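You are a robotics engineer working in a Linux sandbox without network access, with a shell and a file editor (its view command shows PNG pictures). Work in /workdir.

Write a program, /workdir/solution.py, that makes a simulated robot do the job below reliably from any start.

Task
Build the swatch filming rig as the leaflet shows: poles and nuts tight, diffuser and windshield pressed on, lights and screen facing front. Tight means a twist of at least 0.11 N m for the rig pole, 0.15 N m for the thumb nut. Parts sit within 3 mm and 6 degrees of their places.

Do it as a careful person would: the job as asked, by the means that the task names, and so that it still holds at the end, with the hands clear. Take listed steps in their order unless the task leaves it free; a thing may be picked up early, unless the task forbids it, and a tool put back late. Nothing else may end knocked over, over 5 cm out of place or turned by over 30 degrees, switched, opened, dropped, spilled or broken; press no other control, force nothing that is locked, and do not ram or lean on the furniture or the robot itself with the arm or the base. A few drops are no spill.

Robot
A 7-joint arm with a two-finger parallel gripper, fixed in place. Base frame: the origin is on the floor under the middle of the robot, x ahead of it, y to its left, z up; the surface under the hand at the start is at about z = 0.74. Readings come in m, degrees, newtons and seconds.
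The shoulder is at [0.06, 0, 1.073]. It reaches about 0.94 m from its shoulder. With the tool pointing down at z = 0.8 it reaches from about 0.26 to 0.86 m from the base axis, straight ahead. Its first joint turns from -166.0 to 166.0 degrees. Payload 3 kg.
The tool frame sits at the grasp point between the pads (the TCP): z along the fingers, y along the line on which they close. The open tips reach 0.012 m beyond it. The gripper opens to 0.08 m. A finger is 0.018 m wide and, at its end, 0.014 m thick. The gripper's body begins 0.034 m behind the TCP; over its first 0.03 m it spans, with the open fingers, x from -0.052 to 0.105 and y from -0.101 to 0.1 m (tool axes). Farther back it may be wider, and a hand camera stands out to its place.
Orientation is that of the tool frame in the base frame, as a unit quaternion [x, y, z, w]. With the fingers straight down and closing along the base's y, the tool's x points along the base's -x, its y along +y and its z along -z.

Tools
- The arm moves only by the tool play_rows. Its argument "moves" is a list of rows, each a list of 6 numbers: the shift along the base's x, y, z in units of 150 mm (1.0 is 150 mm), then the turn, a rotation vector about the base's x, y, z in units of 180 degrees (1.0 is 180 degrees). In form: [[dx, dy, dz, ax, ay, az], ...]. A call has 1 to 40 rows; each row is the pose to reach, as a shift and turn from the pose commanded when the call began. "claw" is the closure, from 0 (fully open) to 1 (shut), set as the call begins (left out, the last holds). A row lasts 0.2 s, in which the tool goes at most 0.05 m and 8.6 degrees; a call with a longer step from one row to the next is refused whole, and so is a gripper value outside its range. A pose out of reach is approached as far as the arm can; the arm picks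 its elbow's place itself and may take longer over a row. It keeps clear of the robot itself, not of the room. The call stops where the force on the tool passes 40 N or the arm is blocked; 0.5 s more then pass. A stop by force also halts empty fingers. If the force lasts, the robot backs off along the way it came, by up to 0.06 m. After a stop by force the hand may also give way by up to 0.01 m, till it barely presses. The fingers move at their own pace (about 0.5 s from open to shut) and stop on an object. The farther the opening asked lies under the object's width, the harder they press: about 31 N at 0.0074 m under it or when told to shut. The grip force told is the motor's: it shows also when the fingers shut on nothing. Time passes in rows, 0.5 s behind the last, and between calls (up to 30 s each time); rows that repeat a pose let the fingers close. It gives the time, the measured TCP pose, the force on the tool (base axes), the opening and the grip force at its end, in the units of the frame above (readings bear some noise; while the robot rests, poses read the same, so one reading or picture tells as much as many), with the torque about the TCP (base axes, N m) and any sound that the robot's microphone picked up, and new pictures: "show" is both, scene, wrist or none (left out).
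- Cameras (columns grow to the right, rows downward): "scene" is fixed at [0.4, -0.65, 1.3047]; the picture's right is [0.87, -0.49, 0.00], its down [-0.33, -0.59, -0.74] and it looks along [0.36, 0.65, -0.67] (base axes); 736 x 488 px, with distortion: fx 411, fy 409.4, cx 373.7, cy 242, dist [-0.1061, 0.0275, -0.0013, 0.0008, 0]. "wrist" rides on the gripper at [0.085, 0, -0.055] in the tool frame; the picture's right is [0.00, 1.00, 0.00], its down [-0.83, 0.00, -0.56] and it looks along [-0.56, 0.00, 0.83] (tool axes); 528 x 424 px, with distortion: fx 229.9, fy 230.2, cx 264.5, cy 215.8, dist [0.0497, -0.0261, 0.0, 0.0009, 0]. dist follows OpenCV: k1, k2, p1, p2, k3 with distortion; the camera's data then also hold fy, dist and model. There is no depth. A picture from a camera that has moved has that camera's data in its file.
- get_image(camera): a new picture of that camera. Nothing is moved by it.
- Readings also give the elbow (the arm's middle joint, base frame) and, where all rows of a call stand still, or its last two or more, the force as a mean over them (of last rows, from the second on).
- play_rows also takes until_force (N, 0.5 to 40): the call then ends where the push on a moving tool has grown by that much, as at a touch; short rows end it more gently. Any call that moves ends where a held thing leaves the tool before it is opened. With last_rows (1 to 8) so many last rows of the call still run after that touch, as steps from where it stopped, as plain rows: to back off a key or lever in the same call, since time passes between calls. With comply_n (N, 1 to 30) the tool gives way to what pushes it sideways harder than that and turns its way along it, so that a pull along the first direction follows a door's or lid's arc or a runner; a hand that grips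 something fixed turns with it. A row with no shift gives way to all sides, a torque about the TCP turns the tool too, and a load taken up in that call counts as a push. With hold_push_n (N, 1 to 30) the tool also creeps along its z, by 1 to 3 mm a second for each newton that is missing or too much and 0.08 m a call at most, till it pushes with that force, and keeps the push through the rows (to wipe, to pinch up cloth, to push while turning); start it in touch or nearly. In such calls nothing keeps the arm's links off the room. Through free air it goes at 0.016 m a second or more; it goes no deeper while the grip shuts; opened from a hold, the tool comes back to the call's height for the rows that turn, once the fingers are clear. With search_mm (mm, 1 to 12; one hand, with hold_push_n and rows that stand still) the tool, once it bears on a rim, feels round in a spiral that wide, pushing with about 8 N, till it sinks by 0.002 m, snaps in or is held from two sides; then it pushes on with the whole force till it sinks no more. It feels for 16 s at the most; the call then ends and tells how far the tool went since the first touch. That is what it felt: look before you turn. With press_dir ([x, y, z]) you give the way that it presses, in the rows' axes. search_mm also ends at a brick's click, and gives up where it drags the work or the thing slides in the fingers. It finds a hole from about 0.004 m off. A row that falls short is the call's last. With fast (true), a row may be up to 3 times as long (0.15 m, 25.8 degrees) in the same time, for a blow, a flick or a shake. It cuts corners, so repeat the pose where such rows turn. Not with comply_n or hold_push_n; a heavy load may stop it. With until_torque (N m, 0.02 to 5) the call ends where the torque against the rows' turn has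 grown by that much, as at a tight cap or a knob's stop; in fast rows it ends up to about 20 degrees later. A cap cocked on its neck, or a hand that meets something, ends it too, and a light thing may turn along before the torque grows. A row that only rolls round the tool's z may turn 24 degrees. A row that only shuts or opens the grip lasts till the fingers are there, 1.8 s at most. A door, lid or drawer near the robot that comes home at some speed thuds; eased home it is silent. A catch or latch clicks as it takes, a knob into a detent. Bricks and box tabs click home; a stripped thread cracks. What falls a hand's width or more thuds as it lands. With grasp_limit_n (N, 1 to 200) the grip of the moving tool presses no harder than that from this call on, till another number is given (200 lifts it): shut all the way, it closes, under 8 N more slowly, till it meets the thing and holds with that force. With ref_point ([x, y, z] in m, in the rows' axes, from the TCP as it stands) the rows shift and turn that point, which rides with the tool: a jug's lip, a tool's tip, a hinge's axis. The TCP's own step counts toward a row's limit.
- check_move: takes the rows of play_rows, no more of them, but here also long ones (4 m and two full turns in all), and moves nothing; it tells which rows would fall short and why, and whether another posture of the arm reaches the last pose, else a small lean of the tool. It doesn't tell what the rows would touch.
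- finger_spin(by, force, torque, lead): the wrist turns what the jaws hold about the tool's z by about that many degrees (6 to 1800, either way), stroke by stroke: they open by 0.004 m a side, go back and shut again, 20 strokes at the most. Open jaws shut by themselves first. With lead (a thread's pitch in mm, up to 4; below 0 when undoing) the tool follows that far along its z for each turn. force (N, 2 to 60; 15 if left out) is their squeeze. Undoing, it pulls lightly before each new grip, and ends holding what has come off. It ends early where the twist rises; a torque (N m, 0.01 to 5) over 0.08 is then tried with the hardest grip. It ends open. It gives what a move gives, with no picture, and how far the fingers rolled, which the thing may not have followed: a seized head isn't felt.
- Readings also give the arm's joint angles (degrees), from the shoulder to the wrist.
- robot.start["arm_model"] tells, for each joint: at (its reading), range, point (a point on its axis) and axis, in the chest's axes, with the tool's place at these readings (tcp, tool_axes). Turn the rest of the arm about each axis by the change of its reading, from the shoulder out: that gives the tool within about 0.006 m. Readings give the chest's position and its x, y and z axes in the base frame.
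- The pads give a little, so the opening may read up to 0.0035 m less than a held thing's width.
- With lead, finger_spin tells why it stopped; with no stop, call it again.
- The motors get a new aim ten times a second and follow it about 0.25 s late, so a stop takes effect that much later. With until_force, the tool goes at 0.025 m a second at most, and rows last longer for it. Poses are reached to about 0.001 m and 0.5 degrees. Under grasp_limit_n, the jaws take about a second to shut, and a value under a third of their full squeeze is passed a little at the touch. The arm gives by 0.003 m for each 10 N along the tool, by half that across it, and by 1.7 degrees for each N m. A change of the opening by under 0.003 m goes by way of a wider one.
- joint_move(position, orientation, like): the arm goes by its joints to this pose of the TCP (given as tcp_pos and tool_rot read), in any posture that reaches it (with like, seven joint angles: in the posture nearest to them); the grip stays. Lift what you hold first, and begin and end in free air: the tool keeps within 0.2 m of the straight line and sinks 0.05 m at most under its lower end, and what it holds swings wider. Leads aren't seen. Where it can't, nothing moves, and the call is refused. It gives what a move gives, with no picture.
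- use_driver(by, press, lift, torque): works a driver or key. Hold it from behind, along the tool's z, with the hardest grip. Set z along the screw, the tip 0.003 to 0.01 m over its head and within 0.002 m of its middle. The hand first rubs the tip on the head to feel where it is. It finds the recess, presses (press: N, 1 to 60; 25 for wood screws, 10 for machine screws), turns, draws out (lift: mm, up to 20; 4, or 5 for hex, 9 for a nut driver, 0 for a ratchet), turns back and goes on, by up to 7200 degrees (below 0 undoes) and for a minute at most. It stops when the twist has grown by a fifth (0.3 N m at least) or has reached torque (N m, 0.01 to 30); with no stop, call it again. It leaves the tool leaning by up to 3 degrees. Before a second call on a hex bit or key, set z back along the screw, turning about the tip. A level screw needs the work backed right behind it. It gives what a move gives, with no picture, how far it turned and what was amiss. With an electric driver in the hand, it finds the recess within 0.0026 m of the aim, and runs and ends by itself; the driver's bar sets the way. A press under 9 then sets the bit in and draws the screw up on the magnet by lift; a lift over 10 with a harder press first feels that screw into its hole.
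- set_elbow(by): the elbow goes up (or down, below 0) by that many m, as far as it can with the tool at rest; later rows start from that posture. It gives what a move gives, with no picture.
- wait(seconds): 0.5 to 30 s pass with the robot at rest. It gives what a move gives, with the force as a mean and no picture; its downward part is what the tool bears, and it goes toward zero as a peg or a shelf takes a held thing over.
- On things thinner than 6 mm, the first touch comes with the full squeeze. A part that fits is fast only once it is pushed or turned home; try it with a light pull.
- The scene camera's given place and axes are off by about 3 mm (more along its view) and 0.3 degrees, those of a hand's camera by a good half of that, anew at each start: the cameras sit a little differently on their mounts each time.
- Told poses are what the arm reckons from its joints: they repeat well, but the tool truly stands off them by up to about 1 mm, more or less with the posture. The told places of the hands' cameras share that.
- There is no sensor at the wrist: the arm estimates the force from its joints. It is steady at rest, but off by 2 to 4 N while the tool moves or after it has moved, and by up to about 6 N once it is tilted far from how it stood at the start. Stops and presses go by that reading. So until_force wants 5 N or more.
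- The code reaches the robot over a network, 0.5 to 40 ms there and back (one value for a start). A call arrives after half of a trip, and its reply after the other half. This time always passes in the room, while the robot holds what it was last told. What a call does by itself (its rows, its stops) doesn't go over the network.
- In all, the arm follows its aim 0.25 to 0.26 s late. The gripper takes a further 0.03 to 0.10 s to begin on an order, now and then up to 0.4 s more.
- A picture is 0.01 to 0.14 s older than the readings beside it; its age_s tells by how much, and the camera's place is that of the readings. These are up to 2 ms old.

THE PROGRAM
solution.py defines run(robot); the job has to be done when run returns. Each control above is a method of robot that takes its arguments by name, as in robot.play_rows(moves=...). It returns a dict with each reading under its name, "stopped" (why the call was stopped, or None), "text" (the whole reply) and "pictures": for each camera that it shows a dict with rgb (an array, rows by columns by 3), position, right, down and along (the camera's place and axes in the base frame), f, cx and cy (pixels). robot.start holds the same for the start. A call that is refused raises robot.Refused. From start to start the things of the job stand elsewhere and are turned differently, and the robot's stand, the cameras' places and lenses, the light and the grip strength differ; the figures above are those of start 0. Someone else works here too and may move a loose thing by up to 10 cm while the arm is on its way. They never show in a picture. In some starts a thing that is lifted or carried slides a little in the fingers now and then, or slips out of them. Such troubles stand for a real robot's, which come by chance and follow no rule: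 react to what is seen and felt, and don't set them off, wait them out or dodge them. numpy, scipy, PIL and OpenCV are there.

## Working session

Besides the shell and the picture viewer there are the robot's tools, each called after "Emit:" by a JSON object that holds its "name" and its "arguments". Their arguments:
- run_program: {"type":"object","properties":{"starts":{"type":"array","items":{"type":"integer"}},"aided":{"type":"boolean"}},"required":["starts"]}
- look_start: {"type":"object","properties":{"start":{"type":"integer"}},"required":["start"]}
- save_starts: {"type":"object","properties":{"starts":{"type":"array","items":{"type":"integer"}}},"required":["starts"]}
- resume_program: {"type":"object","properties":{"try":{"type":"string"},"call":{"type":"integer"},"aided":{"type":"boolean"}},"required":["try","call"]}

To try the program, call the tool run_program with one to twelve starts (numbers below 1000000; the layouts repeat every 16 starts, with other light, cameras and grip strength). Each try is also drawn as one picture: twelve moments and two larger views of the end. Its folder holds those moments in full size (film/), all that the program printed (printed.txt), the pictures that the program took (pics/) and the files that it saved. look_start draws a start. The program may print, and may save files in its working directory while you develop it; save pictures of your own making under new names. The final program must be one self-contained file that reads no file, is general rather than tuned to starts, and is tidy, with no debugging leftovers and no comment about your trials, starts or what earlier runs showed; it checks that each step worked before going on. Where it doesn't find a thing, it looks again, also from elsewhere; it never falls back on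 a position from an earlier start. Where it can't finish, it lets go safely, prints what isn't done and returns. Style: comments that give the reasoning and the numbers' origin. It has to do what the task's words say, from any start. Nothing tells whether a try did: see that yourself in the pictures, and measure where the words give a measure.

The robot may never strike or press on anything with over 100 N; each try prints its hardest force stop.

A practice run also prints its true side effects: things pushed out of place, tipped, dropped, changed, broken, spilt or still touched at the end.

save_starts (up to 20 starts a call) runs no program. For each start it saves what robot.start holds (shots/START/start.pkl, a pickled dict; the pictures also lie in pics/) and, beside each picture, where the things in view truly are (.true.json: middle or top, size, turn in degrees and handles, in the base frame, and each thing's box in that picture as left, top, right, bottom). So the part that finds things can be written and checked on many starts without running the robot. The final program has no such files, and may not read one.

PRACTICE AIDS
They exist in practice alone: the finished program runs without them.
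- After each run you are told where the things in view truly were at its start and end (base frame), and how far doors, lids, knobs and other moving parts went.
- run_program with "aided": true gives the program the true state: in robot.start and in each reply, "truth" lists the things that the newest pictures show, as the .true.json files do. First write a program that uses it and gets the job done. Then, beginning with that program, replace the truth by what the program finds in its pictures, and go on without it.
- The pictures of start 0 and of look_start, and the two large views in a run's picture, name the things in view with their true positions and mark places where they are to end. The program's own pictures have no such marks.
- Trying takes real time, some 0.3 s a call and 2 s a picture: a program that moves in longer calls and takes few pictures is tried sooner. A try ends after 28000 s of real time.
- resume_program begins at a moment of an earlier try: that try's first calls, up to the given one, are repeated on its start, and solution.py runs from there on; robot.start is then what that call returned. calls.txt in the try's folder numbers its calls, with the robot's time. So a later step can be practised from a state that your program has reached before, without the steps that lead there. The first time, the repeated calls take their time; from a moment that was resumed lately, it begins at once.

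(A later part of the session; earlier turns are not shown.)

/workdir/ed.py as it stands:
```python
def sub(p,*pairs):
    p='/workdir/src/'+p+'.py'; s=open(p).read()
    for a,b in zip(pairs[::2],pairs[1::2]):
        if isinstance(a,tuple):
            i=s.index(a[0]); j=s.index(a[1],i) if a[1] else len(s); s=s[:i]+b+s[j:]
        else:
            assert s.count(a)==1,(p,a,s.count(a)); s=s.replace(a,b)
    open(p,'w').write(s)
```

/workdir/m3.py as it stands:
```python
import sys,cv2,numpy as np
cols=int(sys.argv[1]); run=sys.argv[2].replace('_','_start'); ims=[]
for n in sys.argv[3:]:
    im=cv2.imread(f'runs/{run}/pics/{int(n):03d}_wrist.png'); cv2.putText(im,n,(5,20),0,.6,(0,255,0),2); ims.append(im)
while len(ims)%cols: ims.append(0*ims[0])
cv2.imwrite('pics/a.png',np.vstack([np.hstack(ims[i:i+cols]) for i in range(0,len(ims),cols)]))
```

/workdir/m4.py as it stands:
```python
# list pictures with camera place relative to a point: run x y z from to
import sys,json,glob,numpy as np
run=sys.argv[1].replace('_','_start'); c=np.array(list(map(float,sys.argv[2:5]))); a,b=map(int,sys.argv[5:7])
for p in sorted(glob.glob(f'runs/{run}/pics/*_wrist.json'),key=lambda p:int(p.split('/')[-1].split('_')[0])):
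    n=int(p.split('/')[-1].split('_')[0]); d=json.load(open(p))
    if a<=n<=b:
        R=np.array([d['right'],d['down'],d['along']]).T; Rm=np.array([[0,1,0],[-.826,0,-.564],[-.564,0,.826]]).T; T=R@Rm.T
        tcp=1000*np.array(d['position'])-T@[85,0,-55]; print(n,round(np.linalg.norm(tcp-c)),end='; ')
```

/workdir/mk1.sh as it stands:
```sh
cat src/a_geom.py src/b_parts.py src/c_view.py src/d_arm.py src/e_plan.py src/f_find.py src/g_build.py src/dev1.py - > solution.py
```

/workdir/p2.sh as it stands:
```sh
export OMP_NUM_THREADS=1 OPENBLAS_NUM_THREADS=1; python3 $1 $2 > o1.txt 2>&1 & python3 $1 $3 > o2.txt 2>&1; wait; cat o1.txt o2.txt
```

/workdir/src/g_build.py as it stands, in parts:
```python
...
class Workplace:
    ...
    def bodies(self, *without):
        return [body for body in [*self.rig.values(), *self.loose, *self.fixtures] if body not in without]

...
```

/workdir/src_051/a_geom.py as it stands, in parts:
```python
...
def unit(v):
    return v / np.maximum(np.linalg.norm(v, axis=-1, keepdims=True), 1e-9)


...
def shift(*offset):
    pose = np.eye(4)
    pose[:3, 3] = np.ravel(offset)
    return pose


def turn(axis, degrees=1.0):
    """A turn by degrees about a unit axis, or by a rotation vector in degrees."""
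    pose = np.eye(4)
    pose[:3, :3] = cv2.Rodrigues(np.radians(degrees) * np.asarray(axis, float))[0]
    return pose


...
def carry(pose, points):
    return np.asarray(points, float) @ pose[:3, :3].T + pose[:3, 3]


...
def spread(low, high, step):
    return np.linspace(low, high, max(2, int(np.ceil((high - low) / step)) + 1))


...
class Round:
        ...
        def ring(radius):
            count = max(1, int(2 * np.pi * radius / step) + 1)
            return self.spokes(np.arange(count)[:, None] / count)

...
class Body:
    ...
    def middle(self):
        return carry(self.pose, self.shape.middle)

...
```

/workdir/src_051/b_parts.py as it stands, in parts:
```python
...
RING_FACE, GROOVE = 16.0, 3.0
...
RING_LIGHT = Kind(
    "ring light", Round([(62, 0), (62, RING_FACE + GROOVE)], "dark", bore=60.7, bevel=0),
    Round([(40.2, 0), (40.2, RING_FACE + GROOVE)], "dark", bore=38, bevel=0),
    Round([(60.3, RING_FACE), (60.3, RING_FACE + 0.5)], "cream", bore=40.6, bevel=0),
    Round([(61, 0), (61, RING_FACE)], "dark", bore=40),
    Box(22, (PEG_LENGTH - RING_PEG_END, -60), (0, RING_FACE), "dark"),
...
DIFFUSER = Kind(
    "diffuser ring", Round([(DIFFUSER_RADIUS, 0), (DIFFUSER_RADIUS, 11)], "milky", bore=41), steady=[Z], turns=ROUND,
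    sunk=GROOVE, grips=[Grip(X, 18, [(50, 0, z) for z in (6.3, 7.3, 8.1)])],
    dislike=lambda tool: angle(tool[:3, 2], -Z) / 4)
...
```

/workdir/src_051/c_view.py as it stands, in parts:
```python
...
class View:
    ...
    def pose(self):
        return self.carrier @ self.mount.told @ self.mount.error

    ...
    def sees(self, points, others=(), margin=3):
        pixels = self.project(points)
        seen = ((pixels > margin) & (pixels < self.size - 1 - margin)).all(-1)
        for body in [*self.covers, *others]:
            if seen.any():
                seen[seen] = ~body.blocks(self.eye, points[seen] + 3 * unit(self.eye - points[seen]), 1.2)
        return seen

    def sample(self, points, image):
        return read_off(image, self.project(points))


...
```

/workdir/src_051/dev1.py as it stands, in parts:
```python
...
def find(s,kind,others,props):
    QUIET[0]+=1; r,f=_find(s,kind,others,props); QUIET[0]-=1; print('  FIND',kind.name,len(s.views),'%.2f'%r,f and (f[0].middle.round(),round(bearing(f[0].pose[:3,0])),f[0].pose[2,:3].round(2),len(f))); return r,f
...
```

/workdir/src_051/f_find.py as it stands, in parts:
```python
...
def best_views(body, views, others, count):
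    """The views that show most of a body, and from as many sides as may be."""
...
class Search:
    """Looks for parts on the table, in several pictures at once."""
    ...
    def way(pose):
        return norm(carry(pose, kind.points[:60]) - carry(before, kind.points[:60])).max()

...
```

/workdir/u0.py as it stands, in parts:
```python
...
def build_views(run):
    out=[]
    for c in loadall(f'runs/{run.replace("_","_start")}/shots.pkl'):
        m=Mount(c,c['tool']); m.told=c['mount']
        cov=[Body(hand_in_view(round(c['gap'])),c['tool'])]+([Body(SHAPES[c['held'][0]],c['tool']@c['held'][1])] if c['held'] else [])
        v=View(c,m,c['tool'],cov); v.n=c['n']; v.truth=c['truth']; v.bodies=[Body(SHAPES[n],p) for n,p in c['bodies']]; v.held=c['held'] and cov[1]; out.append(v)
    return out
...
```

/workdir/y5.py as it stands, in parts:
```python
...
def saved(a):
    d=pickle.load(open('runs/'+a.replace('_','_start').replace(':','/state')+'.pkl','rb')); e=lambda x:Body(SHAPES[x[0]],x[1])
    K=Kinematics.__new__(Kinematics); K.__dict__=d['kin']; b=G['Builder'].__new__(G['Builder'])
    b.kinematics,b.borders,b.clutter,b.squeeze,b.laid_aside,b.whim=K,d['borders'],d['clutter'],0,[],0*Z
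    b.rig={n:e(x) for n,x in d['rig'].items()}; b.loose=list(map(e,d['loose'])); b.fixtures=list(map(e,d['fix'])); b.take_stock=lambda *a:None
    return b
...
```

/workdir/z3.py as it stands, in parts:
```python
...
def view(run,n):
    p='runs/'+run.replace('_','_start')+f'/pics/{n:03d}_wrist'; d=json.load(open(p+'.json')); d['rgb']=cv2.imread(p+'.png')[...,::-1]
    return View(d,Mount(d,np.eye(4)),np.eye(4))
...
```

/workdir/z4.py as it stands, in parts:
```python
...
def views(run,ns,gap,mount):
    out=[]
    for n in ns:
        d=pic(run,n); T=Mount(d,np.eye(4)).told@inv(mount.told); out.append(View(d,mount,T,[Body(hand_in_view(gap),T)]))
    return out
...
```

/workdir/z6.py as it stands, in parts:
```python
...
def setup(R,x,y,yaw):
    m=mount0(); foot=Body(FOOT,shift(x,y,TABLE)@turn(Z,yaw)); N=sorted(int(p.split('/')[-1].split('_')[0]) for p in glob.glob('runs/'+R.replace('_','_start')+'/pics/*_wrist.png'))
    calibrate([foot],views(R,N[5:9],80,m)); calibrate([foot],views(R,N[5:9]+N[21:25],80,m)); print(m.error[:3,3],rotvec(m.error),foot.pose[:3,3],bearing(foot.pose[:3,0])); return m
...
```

Emit:
{"name": "run_program", "arguments": {"starts": [175,176,178,179,180,181,182,193]}}

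```text
start 175: the program ran to its end; ended at 1420 s after 587 calls; force stops 0; side effects: none; picture: runs/051_start175/film.png
truly, at the start (base frame, m): rig foot middle [0.431, 0.356, 0.756], turned -107.0 degrees; cross bar middle [0.548, 0.472, 0.748], turned -44.0 degrees; ring light middle [0.389, 0.623, 0.749], turned -45.0 degrees; microphone middle [0.557, 0.191, 0.774], turned 176.0 degrees; fill light middle [0.664, 0.289, 0.781], turned -45.0 degrees; colour filter middle [0.661, 0.469, 0.769], turned -56.0 degrees; shutter remote middle [0.799, 0.268, 0.765], turned 105.0 degrees; battery pack middle [0.793, 0.066, 0.757], turned 163.0 degrees; phone middle [0.845, 0.341, 0.819], turned -68.0 degrees; rig pole middle [0.292, 0.544, 0.789], turned -22.0 degrees; rig pole middle [0.214, 0.479, 0.789], turned -39.0 degrees; thumb nut middle [0.573, 0.299, 0.747], turned -172.0 degrees; thumb nut middle [0.501, 0.227, 0.747], turned -79.0 degrees; diffuser ring middle [0.318, 0.824, 0.745], turned 97.0 degrees; foam windshield middle [0.752, 0.246, 0.757], turned -65.0 degrees
truly, at the end (base frame, m): rig foot middle [0.43, 0.356, 0.756], turned -108.0 degrees; cross bar middle [0.458, 0.348, 0.847], turned 72.0 degrees; ring light middle [0.456, 0.349, 0.948], turned -108.0 degrees; microphone middle [0.477, 0.406, 0.877], turned -108.0 degrees; fill light middle [0.439, 0.291, 0.878], turned -108.0 degrees; colour filter middle [0.431, 0.294, 0.901], turned 72.0 degrees; shutter remote middle [0.376, 0.289, 0.773], turned 72.0 degrees; battery pack middle [0.449, 0.351, 0.769], turned 72.0 degrees; phone middle [0.392, 0.368, 0.819], turned -107.0 degrees; rig pole middle [0.429, 0.256, 0.814], turned 146.0 degrees; rig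 pole middle [0.487, 0.438, 0.814], turned 38.0 degrees; thumb nut middle [0.487, 0.438, 0.863], turned 20.0 degrees; thumb nut middle [0.429, 0.256, 0.863], turned -64.0 degrees; diffuser ring middle [0.445, 0.352, 0.99], turned 72.0 degrees; foam windshield middle [0.477, 0.406, 0.905], turned -24.0 degrees
All parts are on the rig.

start 176: the program ran to its end; ended at 1493 s after 601 calls; force stops 4, the hardest at 40 N; side effects: none; picture: runs/051_start176/film.png
truly, at the start (base frame, m): rig foot middle [0.484, 0.002, 0.756], turned 160.0 degrees; cross bar middle [0.73, -0.024, 0.748], turned -115.0 degrees; ring light middle [0.629, 0.201, 0.749], turned -91.0 degrees; microphone middle [0.482, -0.273, 0.774], turned 20.0 degrees; fill light middle [0.616, -0.21, 0.781], turned -90.0 degrees; colour filter middle [0.686, -0.213, 0.769], turned -71.0 degrees; shutter remote middle [0.735, -0.471, 0.765], turned 7.0 degrees; battery pack middle [0.433, -0.336, 0.757], turned 45.0 degrees; phone middle [0.804, -0.289, 0.819], turned -84.0 degrees; rig pole middle [0.493, 0.243, 0.789], turned -57.0 degrees; rig pole middle [0.618, 0.302, 0.789], turned -93.0 degrees; thumb nut middle [0.489, -0.172, 0.747], turned -83.0 degrees; thumb nut middle [0.437, -0.156, 0.747], turned -66.0 degrees; diffuser ring middle [0.801, 0.383, 0.745], turned -57.0 degrees; foam windshield middle [0.638, -0.316, 0.757], turned -106.0 degrees; blue lipstick middle [0.568, -0.55, 0.77], turned -90.0 degrees
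truly, at the end (base frame, m): rig foot middle [0.506, -0.006, 0.756], turned 160.0 degrees; cross bar middle [0.497, -0.035, 0.847], turned 159.0 degrees; ring light middle [0.497, -0.034, 0.948], turned 159.0 degrees; microphone middle [0.553, -0.056, 0.877], turned 70.0 degrees; fill light middle [0.441, -0.013, 0.878], turned 159.0 degrees; colour filter middle [0.444, -0.004, 0.901], turned 160.0 degrees; shutter remote middle [0.442, 0.05, 0.773], turned -20.0 degrees; battery pack middle [0.5, -0.024, 0.769], turned -20.0 degrees; phone middle [0.52, 0.031, 0.819], turned 160.0 degrees; rig pole middle [0.585, -0.067, 0.814], turned 44.0 degrees; rig pole middle [0.407, -0.002, 0.814], turned 12.0 degrees; thumb nut middle [0.407, -0.002, 0.863], turned 63.0 degrees; thumb nut middle [0.585, -0.067, 0.863], turned 18.0 degrees; diffuser ring middle [0.502, -0.022, 0.99], turned 159.0 degrees; foam windshield middle [0.553, -0.056, 0.905], turned 159.0 degrees
All parts are on the rig.

start 178: the program ran to its end; ended at 1631 s after 718 calls; force stops 0; side effects: none; picture: runs/051_start178/film.png
truly, at the start (base frame, m): rig foot middle [0.503, 0.347, 0.756], turned 49.0 degrees; cross bar middle [0.65, 0.531, 0.748], turned 113.0 degrees; ring light middle [0.456, 0.649, 0.749], turned -48.0 degrees; microphone middle [0.367, 0.424, 0.774], turned 117.0 degrees; fill light middle [0.695, 0.301, 0.781], turned -46.0 degrees; colour filter middle [0.8, 0.399, 0.769], turned -16.0 degrees; shutter remote middle [0.672, 0.09, 0.765], turned -7.0 degrees; battery pack middle [0.816, 0.096, 0.757], turned -94.0 degrees; phone middle [0.898, 0.339, 0.819], turned -77.0 degrees; rig pole middle [0.332, 0.473, 0.789], turned -6.0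 degrees; rig pole middle [0.242, 0.617, 0.789], turned -24.0 degrees; thumb nut middle [0.577, 0.25, 0.747], turned -70.0 degrees; thumb nut middle [0.524, 0.215, 0.747], turned -33.0 degrees; foam windshield middle [0.643, 0.211, 0.757], turned -18.0 degrees; parts block middle [0.677, 0.322, 0.749], turned -46.0 degrees
truly, at the end (base frame, m): rig foot middle [0.502, 0.348, 0.756], turned 49.0 degrees; cross bar middle [0.479, 0.367, 0.847], turned 49.0 degrees; ring light middle [0.48, 0.366, 0.948], turned 49.0 degrees; microphone middle [0.44, 0.322, 0.877], turned -134.0 degrees; fill light middle [0.52, 0.412, 0.878], turned 49.0 degrees; colour filter middle [0.527, 0.405, 0.901], turned -132.0 degrees; shutter remote middle [0.578, 0.387, 0.773], turned -131.0 degrees; battery pack middle [0.487, 0.361, 0.769], turned -131.0 degrees; phone middle [0.532, 0.321, 0.819], turned 49.0 degrees; rig pole middle [0.417, 0.296, 0.814], turned -139.0 degrees; rig pole middle [0.543, 0.439, 0.814], turned 105.0 degrees; thumb nut middle [0.543, 0.439, 0.863], turned 158.0 degrees; thumb nut middle [0.417, 0.296, 0.863], turned 47.0 degrees; diffuser ring middle [0.489, 0.358, 0.99], turned -131.0 degrees; foam windshield middle [0.44, 0.322, 0.905], turned -75.0 degrees
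Trying again: the rig pole doesn't show as it was thought to stand.
Trying again: the phone didn't go in.
All parts are on the rig.

start 179: the program ran to its end; ended at 1513 s after 635 calls; force stops 1, the hardest at 40 N; side effects: none; picture: runs/051_start179/film.png
truly, at the start (base frame, m): rig foot middle [0.427, -0.122, 0.756], turned 9.0 degrees; cross bar middle [0.705, -0.122, 0.748], turned -97.0 degrees; ring light middle [0.662, 0.095, 0.749], turned -92.0 degrees; microphone middle [0.806, -0.313, 0.774], turned -13.0 degrees; fill light middle [0.611, -0.273, 0.781], turned -106.0 degrees; colour filter middle [0.729, -0.296, 0.769], turned -75.0 degrees; shutter remote middle [0.68, -0.552, 0.765], turned -6.0 degrees; battery pack middle [0.546, -0.552, 0.757], turned -92.0 degrees; phone middle [0.753, -0.406, 0.819], turned -92.0 degrees; rig pole middle [0.512, 0.228, 0.789], turned -59.0 degrees; rig pole middle [0.493, 0.175, 0.789], turned -129.0 degrees; thumb nut middle [0.54, -0.29, 0.747], turned -106.0 degrees; thumb nut middle [0.452, -0.317, 0.747], turned -90.0 degrees; diffuser ring middle [0.695, 0.269, 0.745], turned 17.0 degrees; foam windshield middle [0.595, -0.406, 0.757], turned -80.0 degrees
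truly, at the end (base frame, m): rig foot middle [0.433, -0.159, 0.756], turned 8.0 degrees; cross bar middle [0.428, -0.129, 0.847], turned 8.0 degrees; ring light middle [0.429, -0.13, 0.948], turned 8.0 degrees; microphone middle [0.369, -0.137, 0.877], turned 6.0 degrees; fill light middle [0.488, -0.122, 0.878], turned 8.0 degrees; colour filter middle [0.49, -0.133, 0.901], turned -172.0 degrees; shutter remote middle [0.516, -0.179, 0.773], turned -171.0 degrees; battery pack middle [0.43, -0.14, 0.769], turned 7.0 degrees; phone middle [0.437, -0.2, 0.819], turned 8.0 degrees; rig pole middle [0.335, -0.142, 0.814], turned -78.0 degrees; rig pole middle [0.523, -0.117, 0.814], turned 110.0 degrees; thumb nut middle [0.523, -0.117, 0.863], turned 53.0 degrees; thumb nut middle [0.335, -0.142, 0.863], turned 114.0 degrees; diffuser ring middle [0.43, -0.142, 0.99], turned 8.0 degrees; foam windshield middle [0.369, -0.137, 0.905], turned -41.0 degrees
All parts are on the rig.

start 180: the program ran to its end; ended at 1454 s after 603 calls; force stops 0; side effects: none; picture: runs/051_start180/film.png
truly, at the start (base frame, m): rig foot middle [0.47, 0.153, 0.756], turned -19.0 degrees; cross bar middle [0.543, 0.43, 0.748], turned -154.0 degrees; ring light middle [0.455, 0.565, 0.749], turned -37.0 degrees; microphone middle [0.77, 0.351, 0.774], turned 130.0 degrees; fill light middle [0.702, 0.274, 0.781], turned -62.0 degrees; colour filter middle [0.716, 0.417, 0.769], turned -50.0 degrees; shutter remote middle [0.6, 0.344, 0.765], turned -56.0 degrees; battery pack middle [0.696, 0.044, 0.757], turned -75.0 degrees; phone middle [0.898, 0.299, 0.819], turned -67.0 degrees; rig pole middle [0.282, 0.427, 0.789], turned -30.0 degrees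; rig pole middle [0.303, 0.694, 0.789], turned -76.0 degrees; thumb nut middle [0.592, 0.293, 0.747], turned -68.0 degrees; thumb nut middle [0.607, 0.233, 0.747], turned 92.0 degrees; diffuser ring middle [0.205, 0.558, 0.745], turned -162.0 degrees; foam windshield middle [0.702, 0.135, 0.757], turned 107.0 degrees
truly, at the end (base frame, m): rig foot middle [0.47, 0.152, 0.756], turned -19.0 degrees; cross bar middle [0.479, 0.18, 0.847], turned 161.0 degrees; ring light middle [0.479, 0.178, 0.948], turned -19.0 degrees; microphone middle [0.422, 0.2, 0.877], turned -13.0 degrees; fill light middle [0.536, 0.16, 0.878], turned -19.0 degrees; colour filter middle [0.533, 0.152, 0.901], turned 161.0 degrees; shutter remote middle [0.537, 0.099, 0.773], turned 161.0 degrees; battery pack middle [0.477, 0.171, 0.769], turned 161.0 degrees; phone middle [0.456, 0.114, 0.819], turned -19.0 degrees; rig pole middle [0.57, 0.15, 0.814], turned -149.0 degrees; rig pole middle [0.39, 0.211, 0.814], turned 32.0 degrees; thumb nut middle [0.39, 0.211, 0.863], turned -82.0 degrees; thumb nut middle [0.57, 0.15, 0.863], turned -120.0 degrees; diffuser ring middle [0.475, 0.166, 0.99], turned -19.0 degrees; foam windshield middle [0.422, 0.2, 0.905], turned -77.0 degrees
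All parts are on the rig.

start 181: the program ran to its end; ended at 1402 s after 577 calls; force stops 0; side effects: none; picture: runs/051_start181/film.png
truly, at the start (base frame, m): rig foot middle [0.459, 0.37, 0.756], turned 80.0 degrees; cross bar middle [0.575, 0.489, 0.748], turned -44.0 degrees; ring light middle [0.415, 0.621, 0.749], turned -45.0 degrees; microphone middle [0.639, 0.493, 0.774], turned 98.0 degrees; fill light middle [0.694, 0.287, 0.781], turned -41.0 degrees; colour filter middle [0.707, 0.382, 0.769], turned -33.0 degrees; shutter remote middle [0.861, 0.223, 0.765], turned -151.0 degrees; battery pack middle [0.56, 0.081, 0.757], turned 30.0 degrees; phone middle [0.793, 0.311, 0.819], turned -38.0 degrees; rig pole middle [0.196, 0.534, 0.789], turned -81.0 degrees; rig pole middle [0.199, 0.691, 0.789], turned -66.0 degrees; thumb nut middle [0.58, 0.247, 0.747], turned -32.0 degrees; thumb nut middle [0.545, 0.207, 0.747], turned 148.0 degrees; diffuser ring middle [0.303, 0.757, 0.745], turned -136.0 degrees; foam windshield middle [0.62, 0.164, 0.757], turned -38.0 degrees
truly, at the end (base frame, m): rig foot middle [0.458, 0.37, 0.756], turned 80.0 degrees; cross bar middle [0.428, 0.375, 0.847], turned -100.0 degrees; ring light middle [0.43, 0.375, 0.948], turned 79.0 degrees; microphone middle [0.418, 0.316, 0.877], turned -96.0 degrees; fill light middle [0.44, 0.434, 0.878], turned 80.0 degrees; colour filter middle [0.45, 0.432, 0.901], turned 80.0 degrees; shutter remote middle [0.503, 0.443, 0.773], turned 80.0 degrees; battery pack middle [0.44, 0.373, 0.769], turned 80.0 degrees; phone middle [0.498, 0.362, 0.819], turned 81.0 degrees; rig pole middle [0.445, 0.469, 0.814], turned 34.0 degrees;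 rig pole middle [0.412, 0.282, 0.814], turned -27.0 degrees; thumb nut middle [0.445, 0.469, 0.863], turned -144.0 degrees; thumb nut middle [0.412, 0.282, 0.863], turned -104.0 degrees; diffuser ring middle [0.442, 0.373, 0.99], turned -101.0 degrees; foam windshield middle [0.418, 0.316, 0.905], turned 101.0 degrees
All parts are on the rig.

start 182: the program ran to its end; ended at 2203 s after 959 calls; force stops 0; side effects: none; picture: runs/051_start182/film.png
truly, at the start (base frame, m): rig foot middle [0.627, -0.055, 0.756], turned -93.0 degrees; cross bar middle [0.739, -0.068, 0.748], turned -96.0 degrees; ring light middle [0.685, 0.181, 0.749], turned -94.0 degrees; microphone middle [0.503, -0.278, 0.774], turned -3.0 degrees; fill light middle [0.618, -0.303, 0.781], turned -120.0 degrees; colour filter middle [0.722, -0.243, 0.769], turned -97.0 degrees; shutter remote middle [0.448, -0.035, 0.765], turned -118.0 degrees; battery pack middle [0.452, -0.343, 0.757], turned 21.0 degrees; phone middle [0.766, -0.35, 0.819], turned -71.0 degrees; rig pole middle [0.487, 0.164, 0.789], turned -77.0 degrees; rig pole middle [0.52, 0.281, 0.789], turned -111.0 degrees; thumb nut middle [0.474, -0.213, 0.747], turned -83.0 degrees; thumb nut middle [0.55, -0.321, 0.747], turned -67.0 degrees; diffuser ring middle [0.696, 0.379, 0.745], turned -42.0 degrees; foam windshield middle [0.584, -0.369, 0.757], turned -1.0 degrees
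truly, at the end (base frame, m): rig foot middle [0.626, -0.055, 0.756], turned -93.0 degrees; cross bar middle [0.657, -0.056, 0.847], turned 86.0 degrees; ring light middle [0.658, -0.056, 0.948], turned 87.0 degrees; microphone middle [0.66, 0.004, 0.877], turned 171.0 degrees; fill light middle [0.652, -0.116, 0.878], turned -91.0 degrees; colour filter middle [0.642, -0.116, 0.901], turned -91.0 degrees; shutter remote middle [0.448, -0.035, 0.765], turned -118.0 degrees; battery pack middle [0.647, -0.056, 0.769], turned -94.0 degrees; phone middle [0.766, -0.35, 0.819], turned -71.0 degrees; rig pole middle [0.651, -0.151, 0.814], turned 25.0 degrees; rig pole middle [0.662, 0.038, 0.814], turned -127.0 degrees; thumb nut middle [0.662, 0.038, 0.863], turned 21.0 degrees; thumb nut middle [0.651, -0.151, 0.863], turned 4.0 degrees; diffuser ring middle [0.716, 0.289, 0.745], turned -177.0 degrees; foam windshield middle [0.66, 0.004, 0.905], turned 55.0 degrees; leaflet middle [0.91, -0.057, 0.873], turned -91.0 degrees
Trying again: the cross bar slipped out of the grip.
Trying again: the ring light slipped out of the grip.
Trying again: the diffuser didn't catch in the groove.
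Trying again: the ring light was leaning.
Trying again: the diffuser didn't catch in the groove.
Trying again: the ring light was leaning.
Trying again: the diffuser didn't catch in the groove.
Trying again: the ring light was leaning.
Stopping, as the diffuser has fallen off the ring light. Not done: diffuser, shutter remote, phone.

start 193: the program ran to its end; ended at 1967 s after 873 calls; force stops 0; side effects: none; picture: runs/051_start193/film.png
truly, at the start (base frame, m): rig foot middle [0.599, -0.084, 0.756], turned -89.0 degrees; cross bar middle [0.731, -0.121, 0.748], turned -86.0 degrees; ring light middle [0.665, 0.115, 0.749], turned -90.0 degrees; microphone middle [0.533, -0.49, 0.774], turned -82.0 degrees; fill light middle [0.634, -0.303, 0.781], turned -90.0 degrees; colour filter middle [0.73, -0.291, 0.769], turned -88.0 degrees; shutter remote middle [0.784, -0.25, 0.765], turned 83.0 degrees; battery pack middle [0.722, -0.557, 0.757], turned -176.0 degrees; phone middle [0.749, -0.398, 0.819], turned -89.0 degrees; rig pole middle [0.434, 0.168, 0.789], turned -68.0 degrees; rig pole middle [0.524, 0.274, 0.789], turned -66.0 degrees; thumb nut middle [0.439, -0.257, 0.747], turned -107.0 degrees; thumb nut middle [0.534, -0.243, 0.747], turned -77.0 degrees; diffuser ring middle [0.728, 0.281, 0.745], turned 23.0 degrees; foam windshield middle [0.671, -0.377, 0.757], turned -133.0 degrees
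truly, at the end (base frame, m): rig foot middle [0.597, -0.083, 0.756], turned -89.0 degrees; cross bar middle [0.627, -0.082, 0.847], turned 91.0 degrees; ring light middle [0.626, -0.082, 0.948], turned -89.0 degrees; microphone middle [0.626, -0.022, 0.877], turned 87.0 degrees; fill light middle [0.627, -0.142, 0.878], turned -89.0 degrees; colour filter middle [0.618, -0.142, 0.901], turned 91.0 degrees; shutter remote middle [0.568, -0.164, 0.773], turned -89.0 degrees; battery pack middle [0.617, -0.083, 0.769], turned -90.0 degrees; phone middle [0.558, -0.083, 0.819], turned -90.0 degrees; rig pole middle [0.628, -0.177, 0.814], turned 39.0 degrees; rig pole middle [0.626, 0.013, 0.814], turned 27.0 degrees; thumb nut middle [0.626, 0.013, 0.863], turned 75.0 degrees; thumb nut middle [0.628, -0.177, 0.863], turned 84.0 degrees; diffuser ring middle [0.613, -0.082, 0.99], turned -89.0 degrees; foam windshield middle [0.626, -0.022, 0.905], turned 61.0 degrees
Trying again: the microphone slipped out of the grip.
Trying again: the colour filter doesn't show as it was thought to stand.
Trying again: the phone didn't go in.
All parts are on the rig.
```

```bash
cd /workdir; python3 m4.py 051_182 685 181 750 470 640; sed -n 109,121p src/b_parts.py; grep -n "class Kind" -A42 src/b_parts.py
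```

```text
470 495; 472 497; 477 261; 479 237; 486 237; 488 272; 491 282; 492 282; 495 461; 500 443; 502 432; 504 429; 507 429; 511 397; 513 376; 521 361; 523 392; 525 398; 526 399; 531 527; 534 566; 536 561; 538 560; 541 560; 545 292; 547 265; 554 257; 556 295; 559 287; 560 287; 564 70; 567 86; 569 44; 571 34; 575 34; 582 412; 584 412; 586 412; 588 412; 589 412; 591 191; 593 190; 597 358; 601 281; 602 280; 606 224; 613 136; 615 114; 617 128; 620 128; 625 356; 627 326; 630 357; 632 328; 635 358; 637 329; RING_LIGHT = Kind(
    "ring light", Round([(62, 0), (62, RING_FACE + GROOVE)], "dark", bore=60.7, bevel=0),
    Round([(40.2, 0), (40.2, RING_FACE + GROOVE)], "dark", bore=38, bevel=0),
    Round([(60.3, RING_FACE), (60.3, RING_FACE + 0.5)], "cream", bore=40.6, bevel=0),
    Round([(61, 0), (61, RING_FACE)], "dark", bore=40),
    Box(22, (PEG_LENGTH - RING_PEG_END, -60), (0, RING_FACE), "dark"),
    Box(PEG, (-RING_PEG_END, PEG_LENGTH - RING_PEG_END), (8 - PEG / 2, 8 + PEG / 2), bevel=0.5),
    creases=False, sought=("dark", "cream"), rests=rests(Z, -Z), steady=[Z, -Z],
    grips=[Grip(X, 22, [(0, -78, 8), (0, -90, 8)]), Grip(X, 24, [(-50, 0, 9), (50, 0, 9)], 2.0)],
    pivot=(PEG_LENGTH / 2 - RING_PEG_END) * Y, leans=RING_LEAN * np.array([X, -X, Z, -Z]),
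    dislike=lambda tool: max(abs(tool[2, 3] - 8) - 7, 0))
RING_STEM = Shape(*RING_LIGHT.solids[4:], creases=False)
DIFFUSER = Kind(
14:class Kind(Shape):
15-    """A kind of part.
16-
17-    steady: how it may be set down. tips: how it comes to rest if let go leaning so far to one side.
18-    rough: turns that the shutting fingers may give it, with the width that they then span. turns: in how
19-    many turns about z it fits alike. sunk: fingers keep above this z. dislike: what a grasp costs extra,
20-    given the tool's pose in the part's frame. telltale: the side with print or a hole, if little else
21-    tells its top from its bottom. leans: turns about its pivot in which it can rest in a socket or slot.
22-    """
23-
24-    def __init__(self, name, *solids, rests=(Rest(Z),), steady=(), tips=(), grips=(), rough=(), turns=1, sunk=-99,
25-                 dislike=lambda tool: 0, telltale=None, pivot=0 * Z, leans=(), **more):
26-        super().__init__(*solids, **more)
27-        self.name, self.rests, self.steady, self.grips, self.rough = name, rests, steady, grips, rough
28-        self.tips, self.sunk, self.dislike, self.telltale = tips, sunk, dislike, telltale
29-        self.pivot, self.leans = pivot, [0 * Z, *leans]
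30-        self.alike = np.array([turn(Z, 360 * k / turns) for k in range(turns)])
31-
32-    def leaning(self, lean):
33-        return nudged(np.eye(4), 0, lean, self.pivot)
34-
35-    def resting(self, up, height=0.0):
36-        """Its pose when it rests over the base frame's origin with the given axis up."""
37-        pose = turn(X, 180) if up[2] < -0.999 else turn(unit(np.cross(up, Z)), angle(up, Z))
38-        x, y, _ = carry(pose, self.middle)
39-        return shift(-x, -y, TABLE + height - carry(pose, self.points)[:, 2].min()) @ pose
40-
41-
42-def rests(*ups):
43-    return [Rest(up) for up in ups]
44-
45-
46-DECK = 24.0                     # height of the foot's top
47-STUD_X, STUD_Y = 95.0, 30.0     # the foot's two studs
48-POLE_BODY = 75.0
49-BAR_TOP = 16.0
50-SOCKET_X = 60.0                 # the bar's outer sockets; a third lies between them
51-PEG, PEG_LENGTH = 11.4, 12.0    # the square peg of the microphone and both lights
52-RING_PEG_END = 147.0            # from the ring light's centre
53-RING_LEAN = 8.5                 # how far it can lean in its socket and still rest there
54-RING_FACE, GROOVE = 16.0, 3.0
55-DIFFUSER_RADIUS = 59.0
56-ROUND = 24                      # the turns in which a round part is tried
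```

```bash
cd /workdir; python3 m4.py 051_182 685 181 750 640 720; python3 m3.py 4 051_182 575 582 591 593 606 613 617 620 625 627 632 637; python3 -c "
import cv2; im=cv2.imread('pics/a.png'); cv2.imwrite('pics/a.png',cv2.resize(im,None,fx=.7,fy=.7,interpolation=cv2.INTER_AREA))"
```

```text
650 326; 652 368; 655 411; 656 411; 659 162; 664 170; 666 152; 668 149; 671 149; 681 344; 683 336; 686 354; 688 347; 699 674; 701 672; 705 674; 707 678; 711 419; 715 442; 717 419; 
```

View /workdir/pics/a.png

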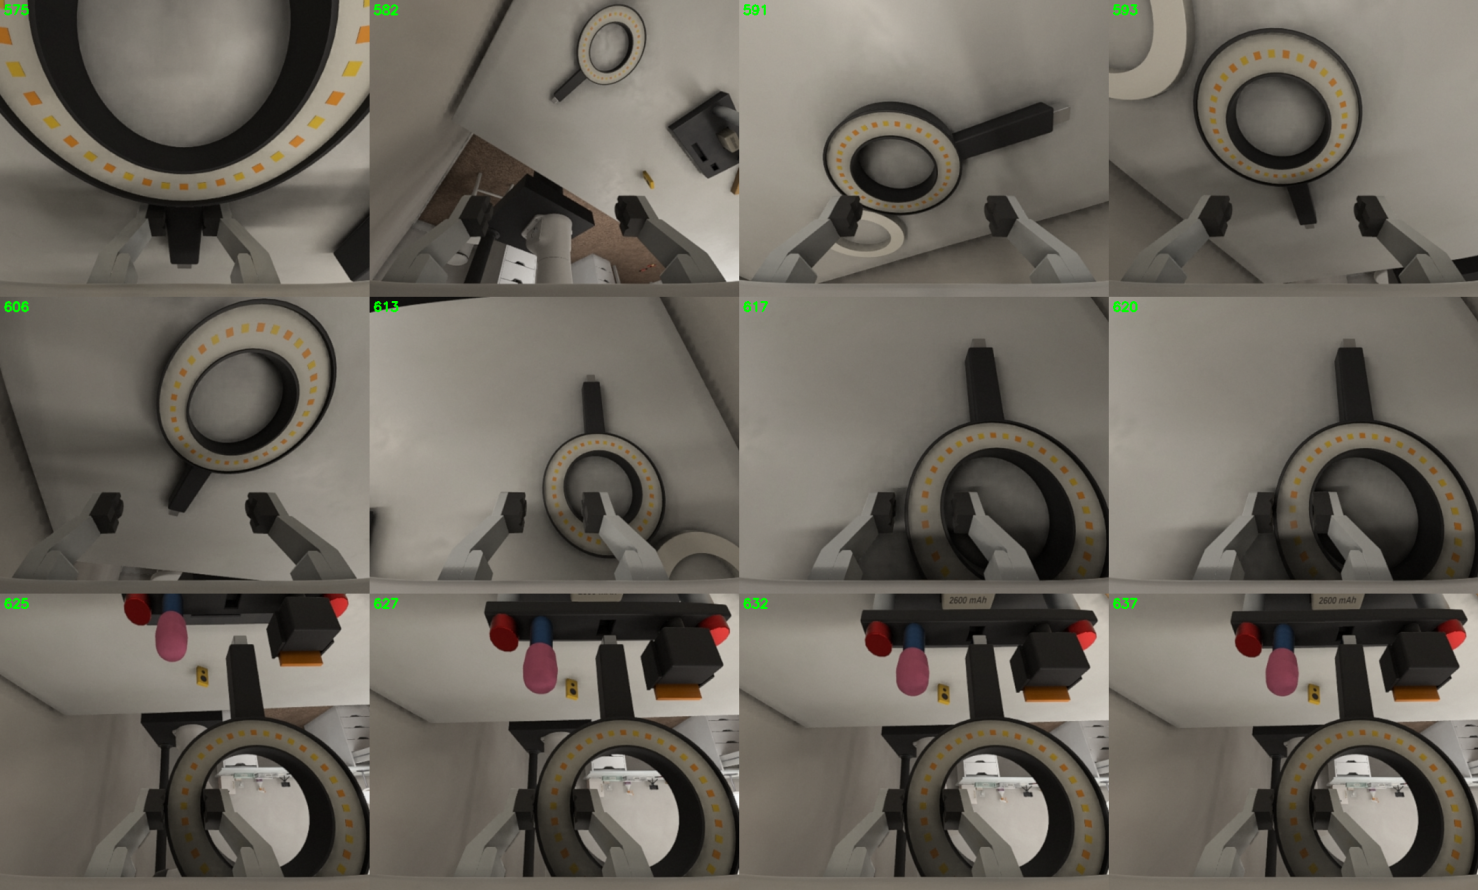

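```bash
cd /workdir; cat > e1.py <<'E'
from ed import sub
sub('f_find','''def lengthwise(bar, views, others):''','''def ring_way_up(ring, views, others):
    """The lying ring light's pose, face up or face down; its outline is much the same either way."""
    down, up = sorted((ring.pose, ring.pose @ shift((RING_FACE + GROOVE) * Z) @ turn(Y, 180)), key=lambda at: at[2, 2])

    def level(spots):
        points = carry(up, spots + RING_FACE * Z)
        levels = np.concatenate([view.sample(points, view.tone)[view.sees(points, others), 0] for view in views])
        return np.median(levels) if len(levels) else np.nan

    # Its back is as dark as its stem, while its face is three times as light.
    contrast = level(50 * DIFFUSER.alike[:, :3, 0]) - level(spread(-125, -70, 5)[:, None] * Y)
    print("label", contrast)
    return ring.pose if np.isnan(contrast) else up if contrast > np.log(3) / 2 else down


def lengthwise(bar, views, others):''')
sub('g_build','''        self.loose.append(part)
        self.clutter = self.clutter[''','''        if kind is RING_LIGHT:
            part.pose = ring_way_up(part, best_views(part, self.views, self.bodies(), 4), self.bodies())
        self.loose.append(part)
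        self.clutter = self.clutter[''')
E
PYTHONPATH=. python3 e1.py; cat > z7.py <<'E'
from z6 import *
if sys.argv[1]=='a':
  R='051_182'; m=setup(R,627,-55,-93)
  for ns in ([582,584,586,588],[582,584,586,588,591,593]):
    V=views(R,ns,80,m); r,f=Search(V,[(Y,450),(-X,-420),(X,900),(-Y,-80)],[]).find(RING_LIGHT,[],[]); p=f[0]
    print(r,p.middle,p.pose[2,2]); print(ring_way_up(p,best_views(p,V,[],4),[])[2])
else:
  for run in '047_149 047_150 047_152 047_153 047_156 047_157 047_177 044_130 044_132 044_142'.split():
    V=build_views(run); p=[b for b in V[26].bodies if b.shape is RING_LIGHT][0]; o=[b for b in V[26].bodies if b is not p]
    print(run,end=' '); ring_way_up(p,best_views(p,V[:20],o,4),o)
    # its back, seen on the rig
    p=[b for b in V[-1].bodies if b.shape is RING_LIGHT][0]; o=[b for b in V[-1].bodies if b is not p]; c=[]
    for v in V[-30:]:
        if unit(v.eye-p.middle)@p.pose[:3,2]<-.35 and any(b.shape is RING_LIGHT and b.middle[2]>900 for b in v.bodies):
            a,b=[v.sample(P,v.tone)[v.sees(P,o),0] for P in (carry(p.pose,50*DIFFUSER.alike[:,:3,0]),carry(p.pose,spread(-125,-70,5)[:,None]*Y))]
            if len(a) and len(b): c.append(np.median(a)-np.median(b))
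    print('    back',np.array(c))
E
sh p2.sh z7.py a b; python3 m4.py 051_178 532 321 880 660 800; echo; python3 m4.py 051_193 558 -83 880 800 960
```

```text
[ 0.47  0.26 -2.16] [-0.09  0.14  0.03] [628.7  -55.77 739.93] -93.14259029440343
0.7747355915036064 [544.25 310.34 749.57] 0.9999999999999998
label 1.0012146
[  0.     0.     1.   740.07]
0.7449779531777184 [543.98 310.53 749.68] 0.9999999999999963
label 1.2123475
[ -0.     0.     1.   740.18]
047_149 label 1.1488278
    back [0.13]
047_150 label 1.1423517
    back [-0.02]
047_152 label 1.122359
    back [-0.08]
047_153 label 0.9803618
    back [0.01]
047_156 label 1.1504625
    back []
047_157 label 1.126585
    back []
047_177 label 1.2125373
    back [-0.06]
044_130 label 1.1281524
    back [-0.15]
044_132 label 1.1954011
    back [ 0.01 -0.08]
044_142 label 1.1017237
    back []
689 300; 691 299; 695 289; 697 295; 701 180; 703 210; 707 179; 709 209; 713 230; 718 108; 719 108; 722 308; 726 297; 728 293; 730 303; 734 303; 739 60; 741 25; 748 24; 750 64; 755 129; 759 174; 764 114; 768 227; 
836 333; 838 333; 842 337; 844 345; 847 179; 850 209; 852 179; 855 210; 858 147; 863 141; 864 141; 869 376; 872 339; 874 336; 876 334; 879 334; 886 44; 888 9; 893 43; 895 8; 902 15; 904 53; 909 128; 915 198; 919 196; 922 263; 
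```

```bash
cd /workdir; cat > z8.py <<'E'
from z6 import *
from y5 import saved
R='051_182'; m=setup(R,627,-55,-93)
S=sorted(int(p.split('state')[1][:-4]) for p in glob.glob('runs/047_start150/state*.pkl'))
for n in S:
    b=saved(f'047_150:{n}')
    if len(b.rig)==11: break
b.loose=[x for x in b.loose if x.shape is not RING_LIGHT]
_s=G['settle']
def settle(bodies,views,*a,**k):
    r=_s(bodies,views,*a,**k); print('  settle',round(r,2),bodies[0].middle.round(),bodies[0].pose[2,2].round(),len(views)); return r
G['settle']=settle
for ns in ([582,584,586,588],[582,584,586,588,591,593]):
    V=views(R,ns,80,m); r,f=Search(V,b.borders,b.fixtures[:1]).find(RING_LIGHT,b.bodies(),b.bodies()); p=f[0]
    print(r,p.middle,p.pose[2,2]); print(ring_way_up(p,best_views(p,V,b.bodies(),4),b.bodies())[2])
E
python3 z8.py; python3 m3.py 4 051_178 697 701 703 709; cp pics/a.png pics/b.png; python3 m3.py 4 051_193 886 888 893 895;  python3 m4.py 051_178 532 321 880 600 690; echo; python3 m4.py 051_193 558 -83 880 740 840
```

```text
[ 0.47  0.26 -2.16] [-0.09  0.14  0.03] [628.7  -55.77 739.93] -93.14259029440343
  settle 0.05 [ 668. -196.  749.] 1.0 1
  settle 0.77 [544. 310. 750.] 1.0 4
  settle 0.48 [544. 310. 750.] -1.0 4
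0.7746870237103038 [544.18 310.24 749.6 ] 0.9999999999999992
label 1.0019369
[  0.   -0.    1.  740.1]
  settle 0.05 [ 668. -196.  749.] 1.0 1
  settle 0.74 [544. 311. 750.] 1.0 5
  settle 0.5 [544. 311. 750.] -1.0 5
0.7449779531777184 [543.98 310.53 749.68] 0.9999999999999963
label 1.2123475
[ -0.     0.     1.   740.18]
601 147; 602 147; 604 358; 607 350; 609 344; 611 363; 614 363; 622 67; 625 32; 689 300; 
742 106; 744 83; 748 158; 749 158; 753 336; 757 364; 759 360; 761 367; 764 367; 769 44; 771 15; 836 333; 838 333; 
```

```bash
cd /workdir; cat > z9.py <<'E'
from z6 import *
from y5 import saved
R='051_182'; m=setup(R,627,-55,-93); e0=m.error.copy(); rng=np.random.default_rng(int(sys.argv[1]))
S=sorted(int(p.split('state')[1][:-4]) for p in glob.glob('runs/047_start150/state*.pkl'))
for n in S:
    b=saved(f'047_150:{n}')
    if len(b.rig)==11: break
b.loose=[x for x in b.loose if x.shape is not RING_LIGHT]
_s=G['settle']
def settle(bodies,views,*a,**k):
    g=bodies[0].middle.round()[:2]; r=_s(bodies,views,*a,**k); print(' ',round(r,2),g,bodies[0].middle.round()[:2],int(bodies[0].pose[2,2].round()),end=';'); return r
G['settle']=settle
for i in range(5):
  m.error[:]=e0@shift(rng.normal(0,.7,3))@turn(rng.normal(0,.1,3))
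  for ns in ([582,584,586,588],[582,584,586,588,591,593]):
    V=views(R,ns,80,m); r,f=Search(V,b.borders,b.fixtures[:1]).find(RING_LIGHT,b.bodies(),b.bodies()); p=f[0]; print('=>',round(r,2),p.pose[2,2].round(2))
E
sh p2.sh z9.py 1 2 | sed 's/\. / /g; s/\.\]/]/g' | cut -c1-220; python3 m3.py 4 051_178 614 625 689 691; cp pics/a.png pics/b.png; python3 m3.py 4 051_193 764 771 836 838; python3 -c "
import cv2,numpy as np; im=np.vstack([cv2.imread('pics/b.png'),cv2.imread('pics/a.png')]); cv2.imwrite('pics/a.png',cv2.resize(im,None,fx=.7,fy=.7,interpolation=cv2.INTER_AREA))"
```

```text
[ 0.47  0.26 -2.16] [-0.09  0.14  0.03] [628.7  -55.77 739.93] -93.14259029440343
  0.14 [ 737 -295] [ 747 -225] 1;  0.56 [538 308] [544 310] 1;  0.37 [544 310] [544 310] -1;=> 0.56 1.0
  0.14 [ 737 -295] [ 747 -225] 1;  0.56 [608 273] [544 311] 1;  0.42 [544 311] [543 311] -1;=> 0.56 1.0
  0.12 [ 732 -282] [ 746 -256] 1;  0.75 [613 278] [544 310] 1;  0.47 [544 310] [544 310] -1;=> 0.75 1.0
  0.12 [ 732 -282] [ 746 -256] 1;  0.73 [608 273] [544 311] 1;  0.5 [544 311] [544 311] -1;=> 0.73 1.0
  0.09 [ 732 -282] [ 746 -254] 1;  0.73 [608 343] [544 310] 1;  0.46 [544 310] [544 310] -1;=> 0.73 1.0
  0.09 [ 732 -282] [ 746 -254] 1;  0.7 [608 273] [544 311] 1;  0.48 [544 311] [544 310] -1;=> 0.7 1.0
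  0.1 [ 732 -282] [ 743 -203] 1;  0.76 [613 278] [544 310] 1;  0.47 [544 310] [544 310] -1;=> 0.76 1.0
  0.1 [ 732 -282] [ 743 -203] 1;  0.73 [608 273] [544 311] 1;  0.49 [544 311] [544 311] -1;=> 0.73 1.0
  0.11 [ 727 -287] [ 688 -180] 1;  0.56 [608 343] [544 310] 1;  0.36 [544 310] [544 311] -1;=> 0.56 1.0
  0.11 [ 727 -287] [ 688 -180] 1;  0.07 [ 618 -207] [ 610 -123] 1;  0.01 [ 807 -467] [ 849 -521] 1;  0.17 [1018   87] [932 106] 1;  0.05 [ 760 -225] [ 766 -202] -1;  0.01 [ 858 -470] [ 809 -411] -1;  0.02 [ 858 -463] [ 8
[ 0.47  0.26 -2.16] [-0.09  0.14  0.03] [628.7  -55.77 739.93] -93.14259029440343
  0.16 [ 737 -295] [ 689 -192] 1;  0.54 [543 308] [545 310] 1;  0.36 [545 310] [545 310] -1;=> 0.54 1.0
  0.16 [ 737 -295] [ 689 -192] 1;  0.57 [608 273] [544 311] 1;  0.4 [544 311] [544 311] -1;=> 0.57 1.0
  0.16 [ 732 -282] [ 688 -199] 1;  0.67 [543 308] [544 310] 1;  0.44 [544 310] [544 310] -1;=> 0.67 1.0
  0.16 [ 732 -282] [ 688 -199] 1;  0.67 [608 273] [544 311] 1;  0.48 [544 311] [544 311] -1;=> 0.67 1.0
  0.12 [ 732 -282] [ 740 -210] 1;  0.77 [613 278] [544 310] 1;  0.48 [544 310] [544 311] -1;=> 0.77 1.0
  0.12 [ 732 -282] [ 740 -210] 1;  0.73 [608 273] [544 311] 1;  0.49 [544 311] [544 311] -1;=> 0.73 1.0
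  0.03 [ 732 -282] [ 774 -207] 1;  0.77 [613 278] [544 310] 1;  0.47 [544 310] [544 310] -1;=> 0.77 1.0
  0.03 [ 732 -282] [ 774 -207] 1;  0.73 [608 273] [544 311] 1;  0.48 [544 311] [544 311] -1;=> 0.73 1.0
  0.07 [ 737 -283] [ 674 -210] 1;  0.42 [608 273] [546 309] 1;  0.42 [543 308] [547 311] 1;  0.01 [ 812 -472] [ 815 -449] 1;  0.01 [ 760 -237] [ 749 -278] -1;  0.03 [ 863 -475] [ 852 -496] -1;  0.27 [538 308] [541 312] -
  0.07 [ 737 -283] [ 674 -210] 1;  0.45 [608 273] [545 310] 1;  0.11 [ 618 -207] [ 604 -109] 1;  0.01 [ 812 -472] [ 815 -449] 1;  0.01 [ 760 -237] [ 749 -278] -1;  0.03 [ 863 -475] [ 852 -496] -1;  0.08 [ 727 -148] [ 734
```

View /workdir/pics/a.png

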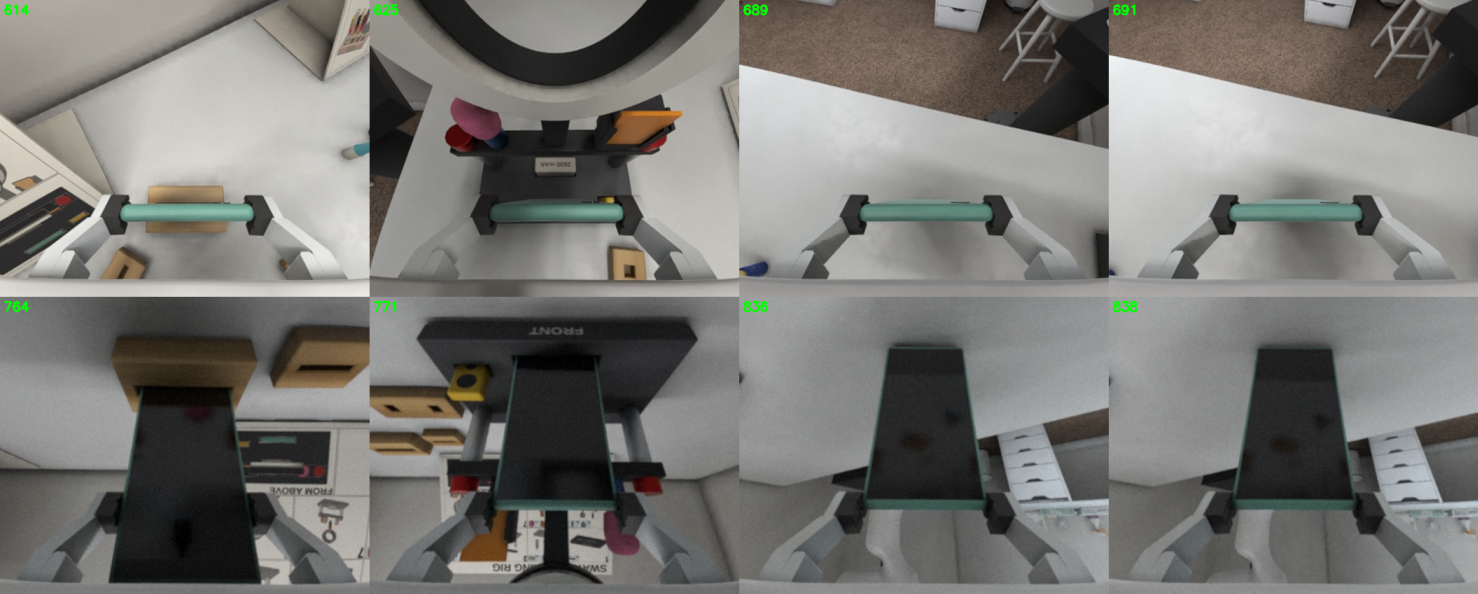

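```bash
cd /workdir; cat > x_ring.py <<'E'
PATIENCE=6; STOP='diffuser'
_settle=settle
def settle(bodies,views,*a,**k):
    g=bodies[0].middle.round(); r=_settle(bodies,views,*a,**k)
    if bodies[0].shape is RING_LIGHT: print('  RING settle',round(r,2),g,bodies[0].middle.round(),bodies[0].pose[2,2].round(),len(views))
    return r
_on=settle_on
def settle_on(part,*a):
    r=_on(part,*a)
    if part.shape is RING_LIGHT: print('  RING on',round(r,2),part.middle.round(),part.pose[2,:3])
    return r
E
sh mk1.sh < x_ring.py
```

```text
(no output)
```

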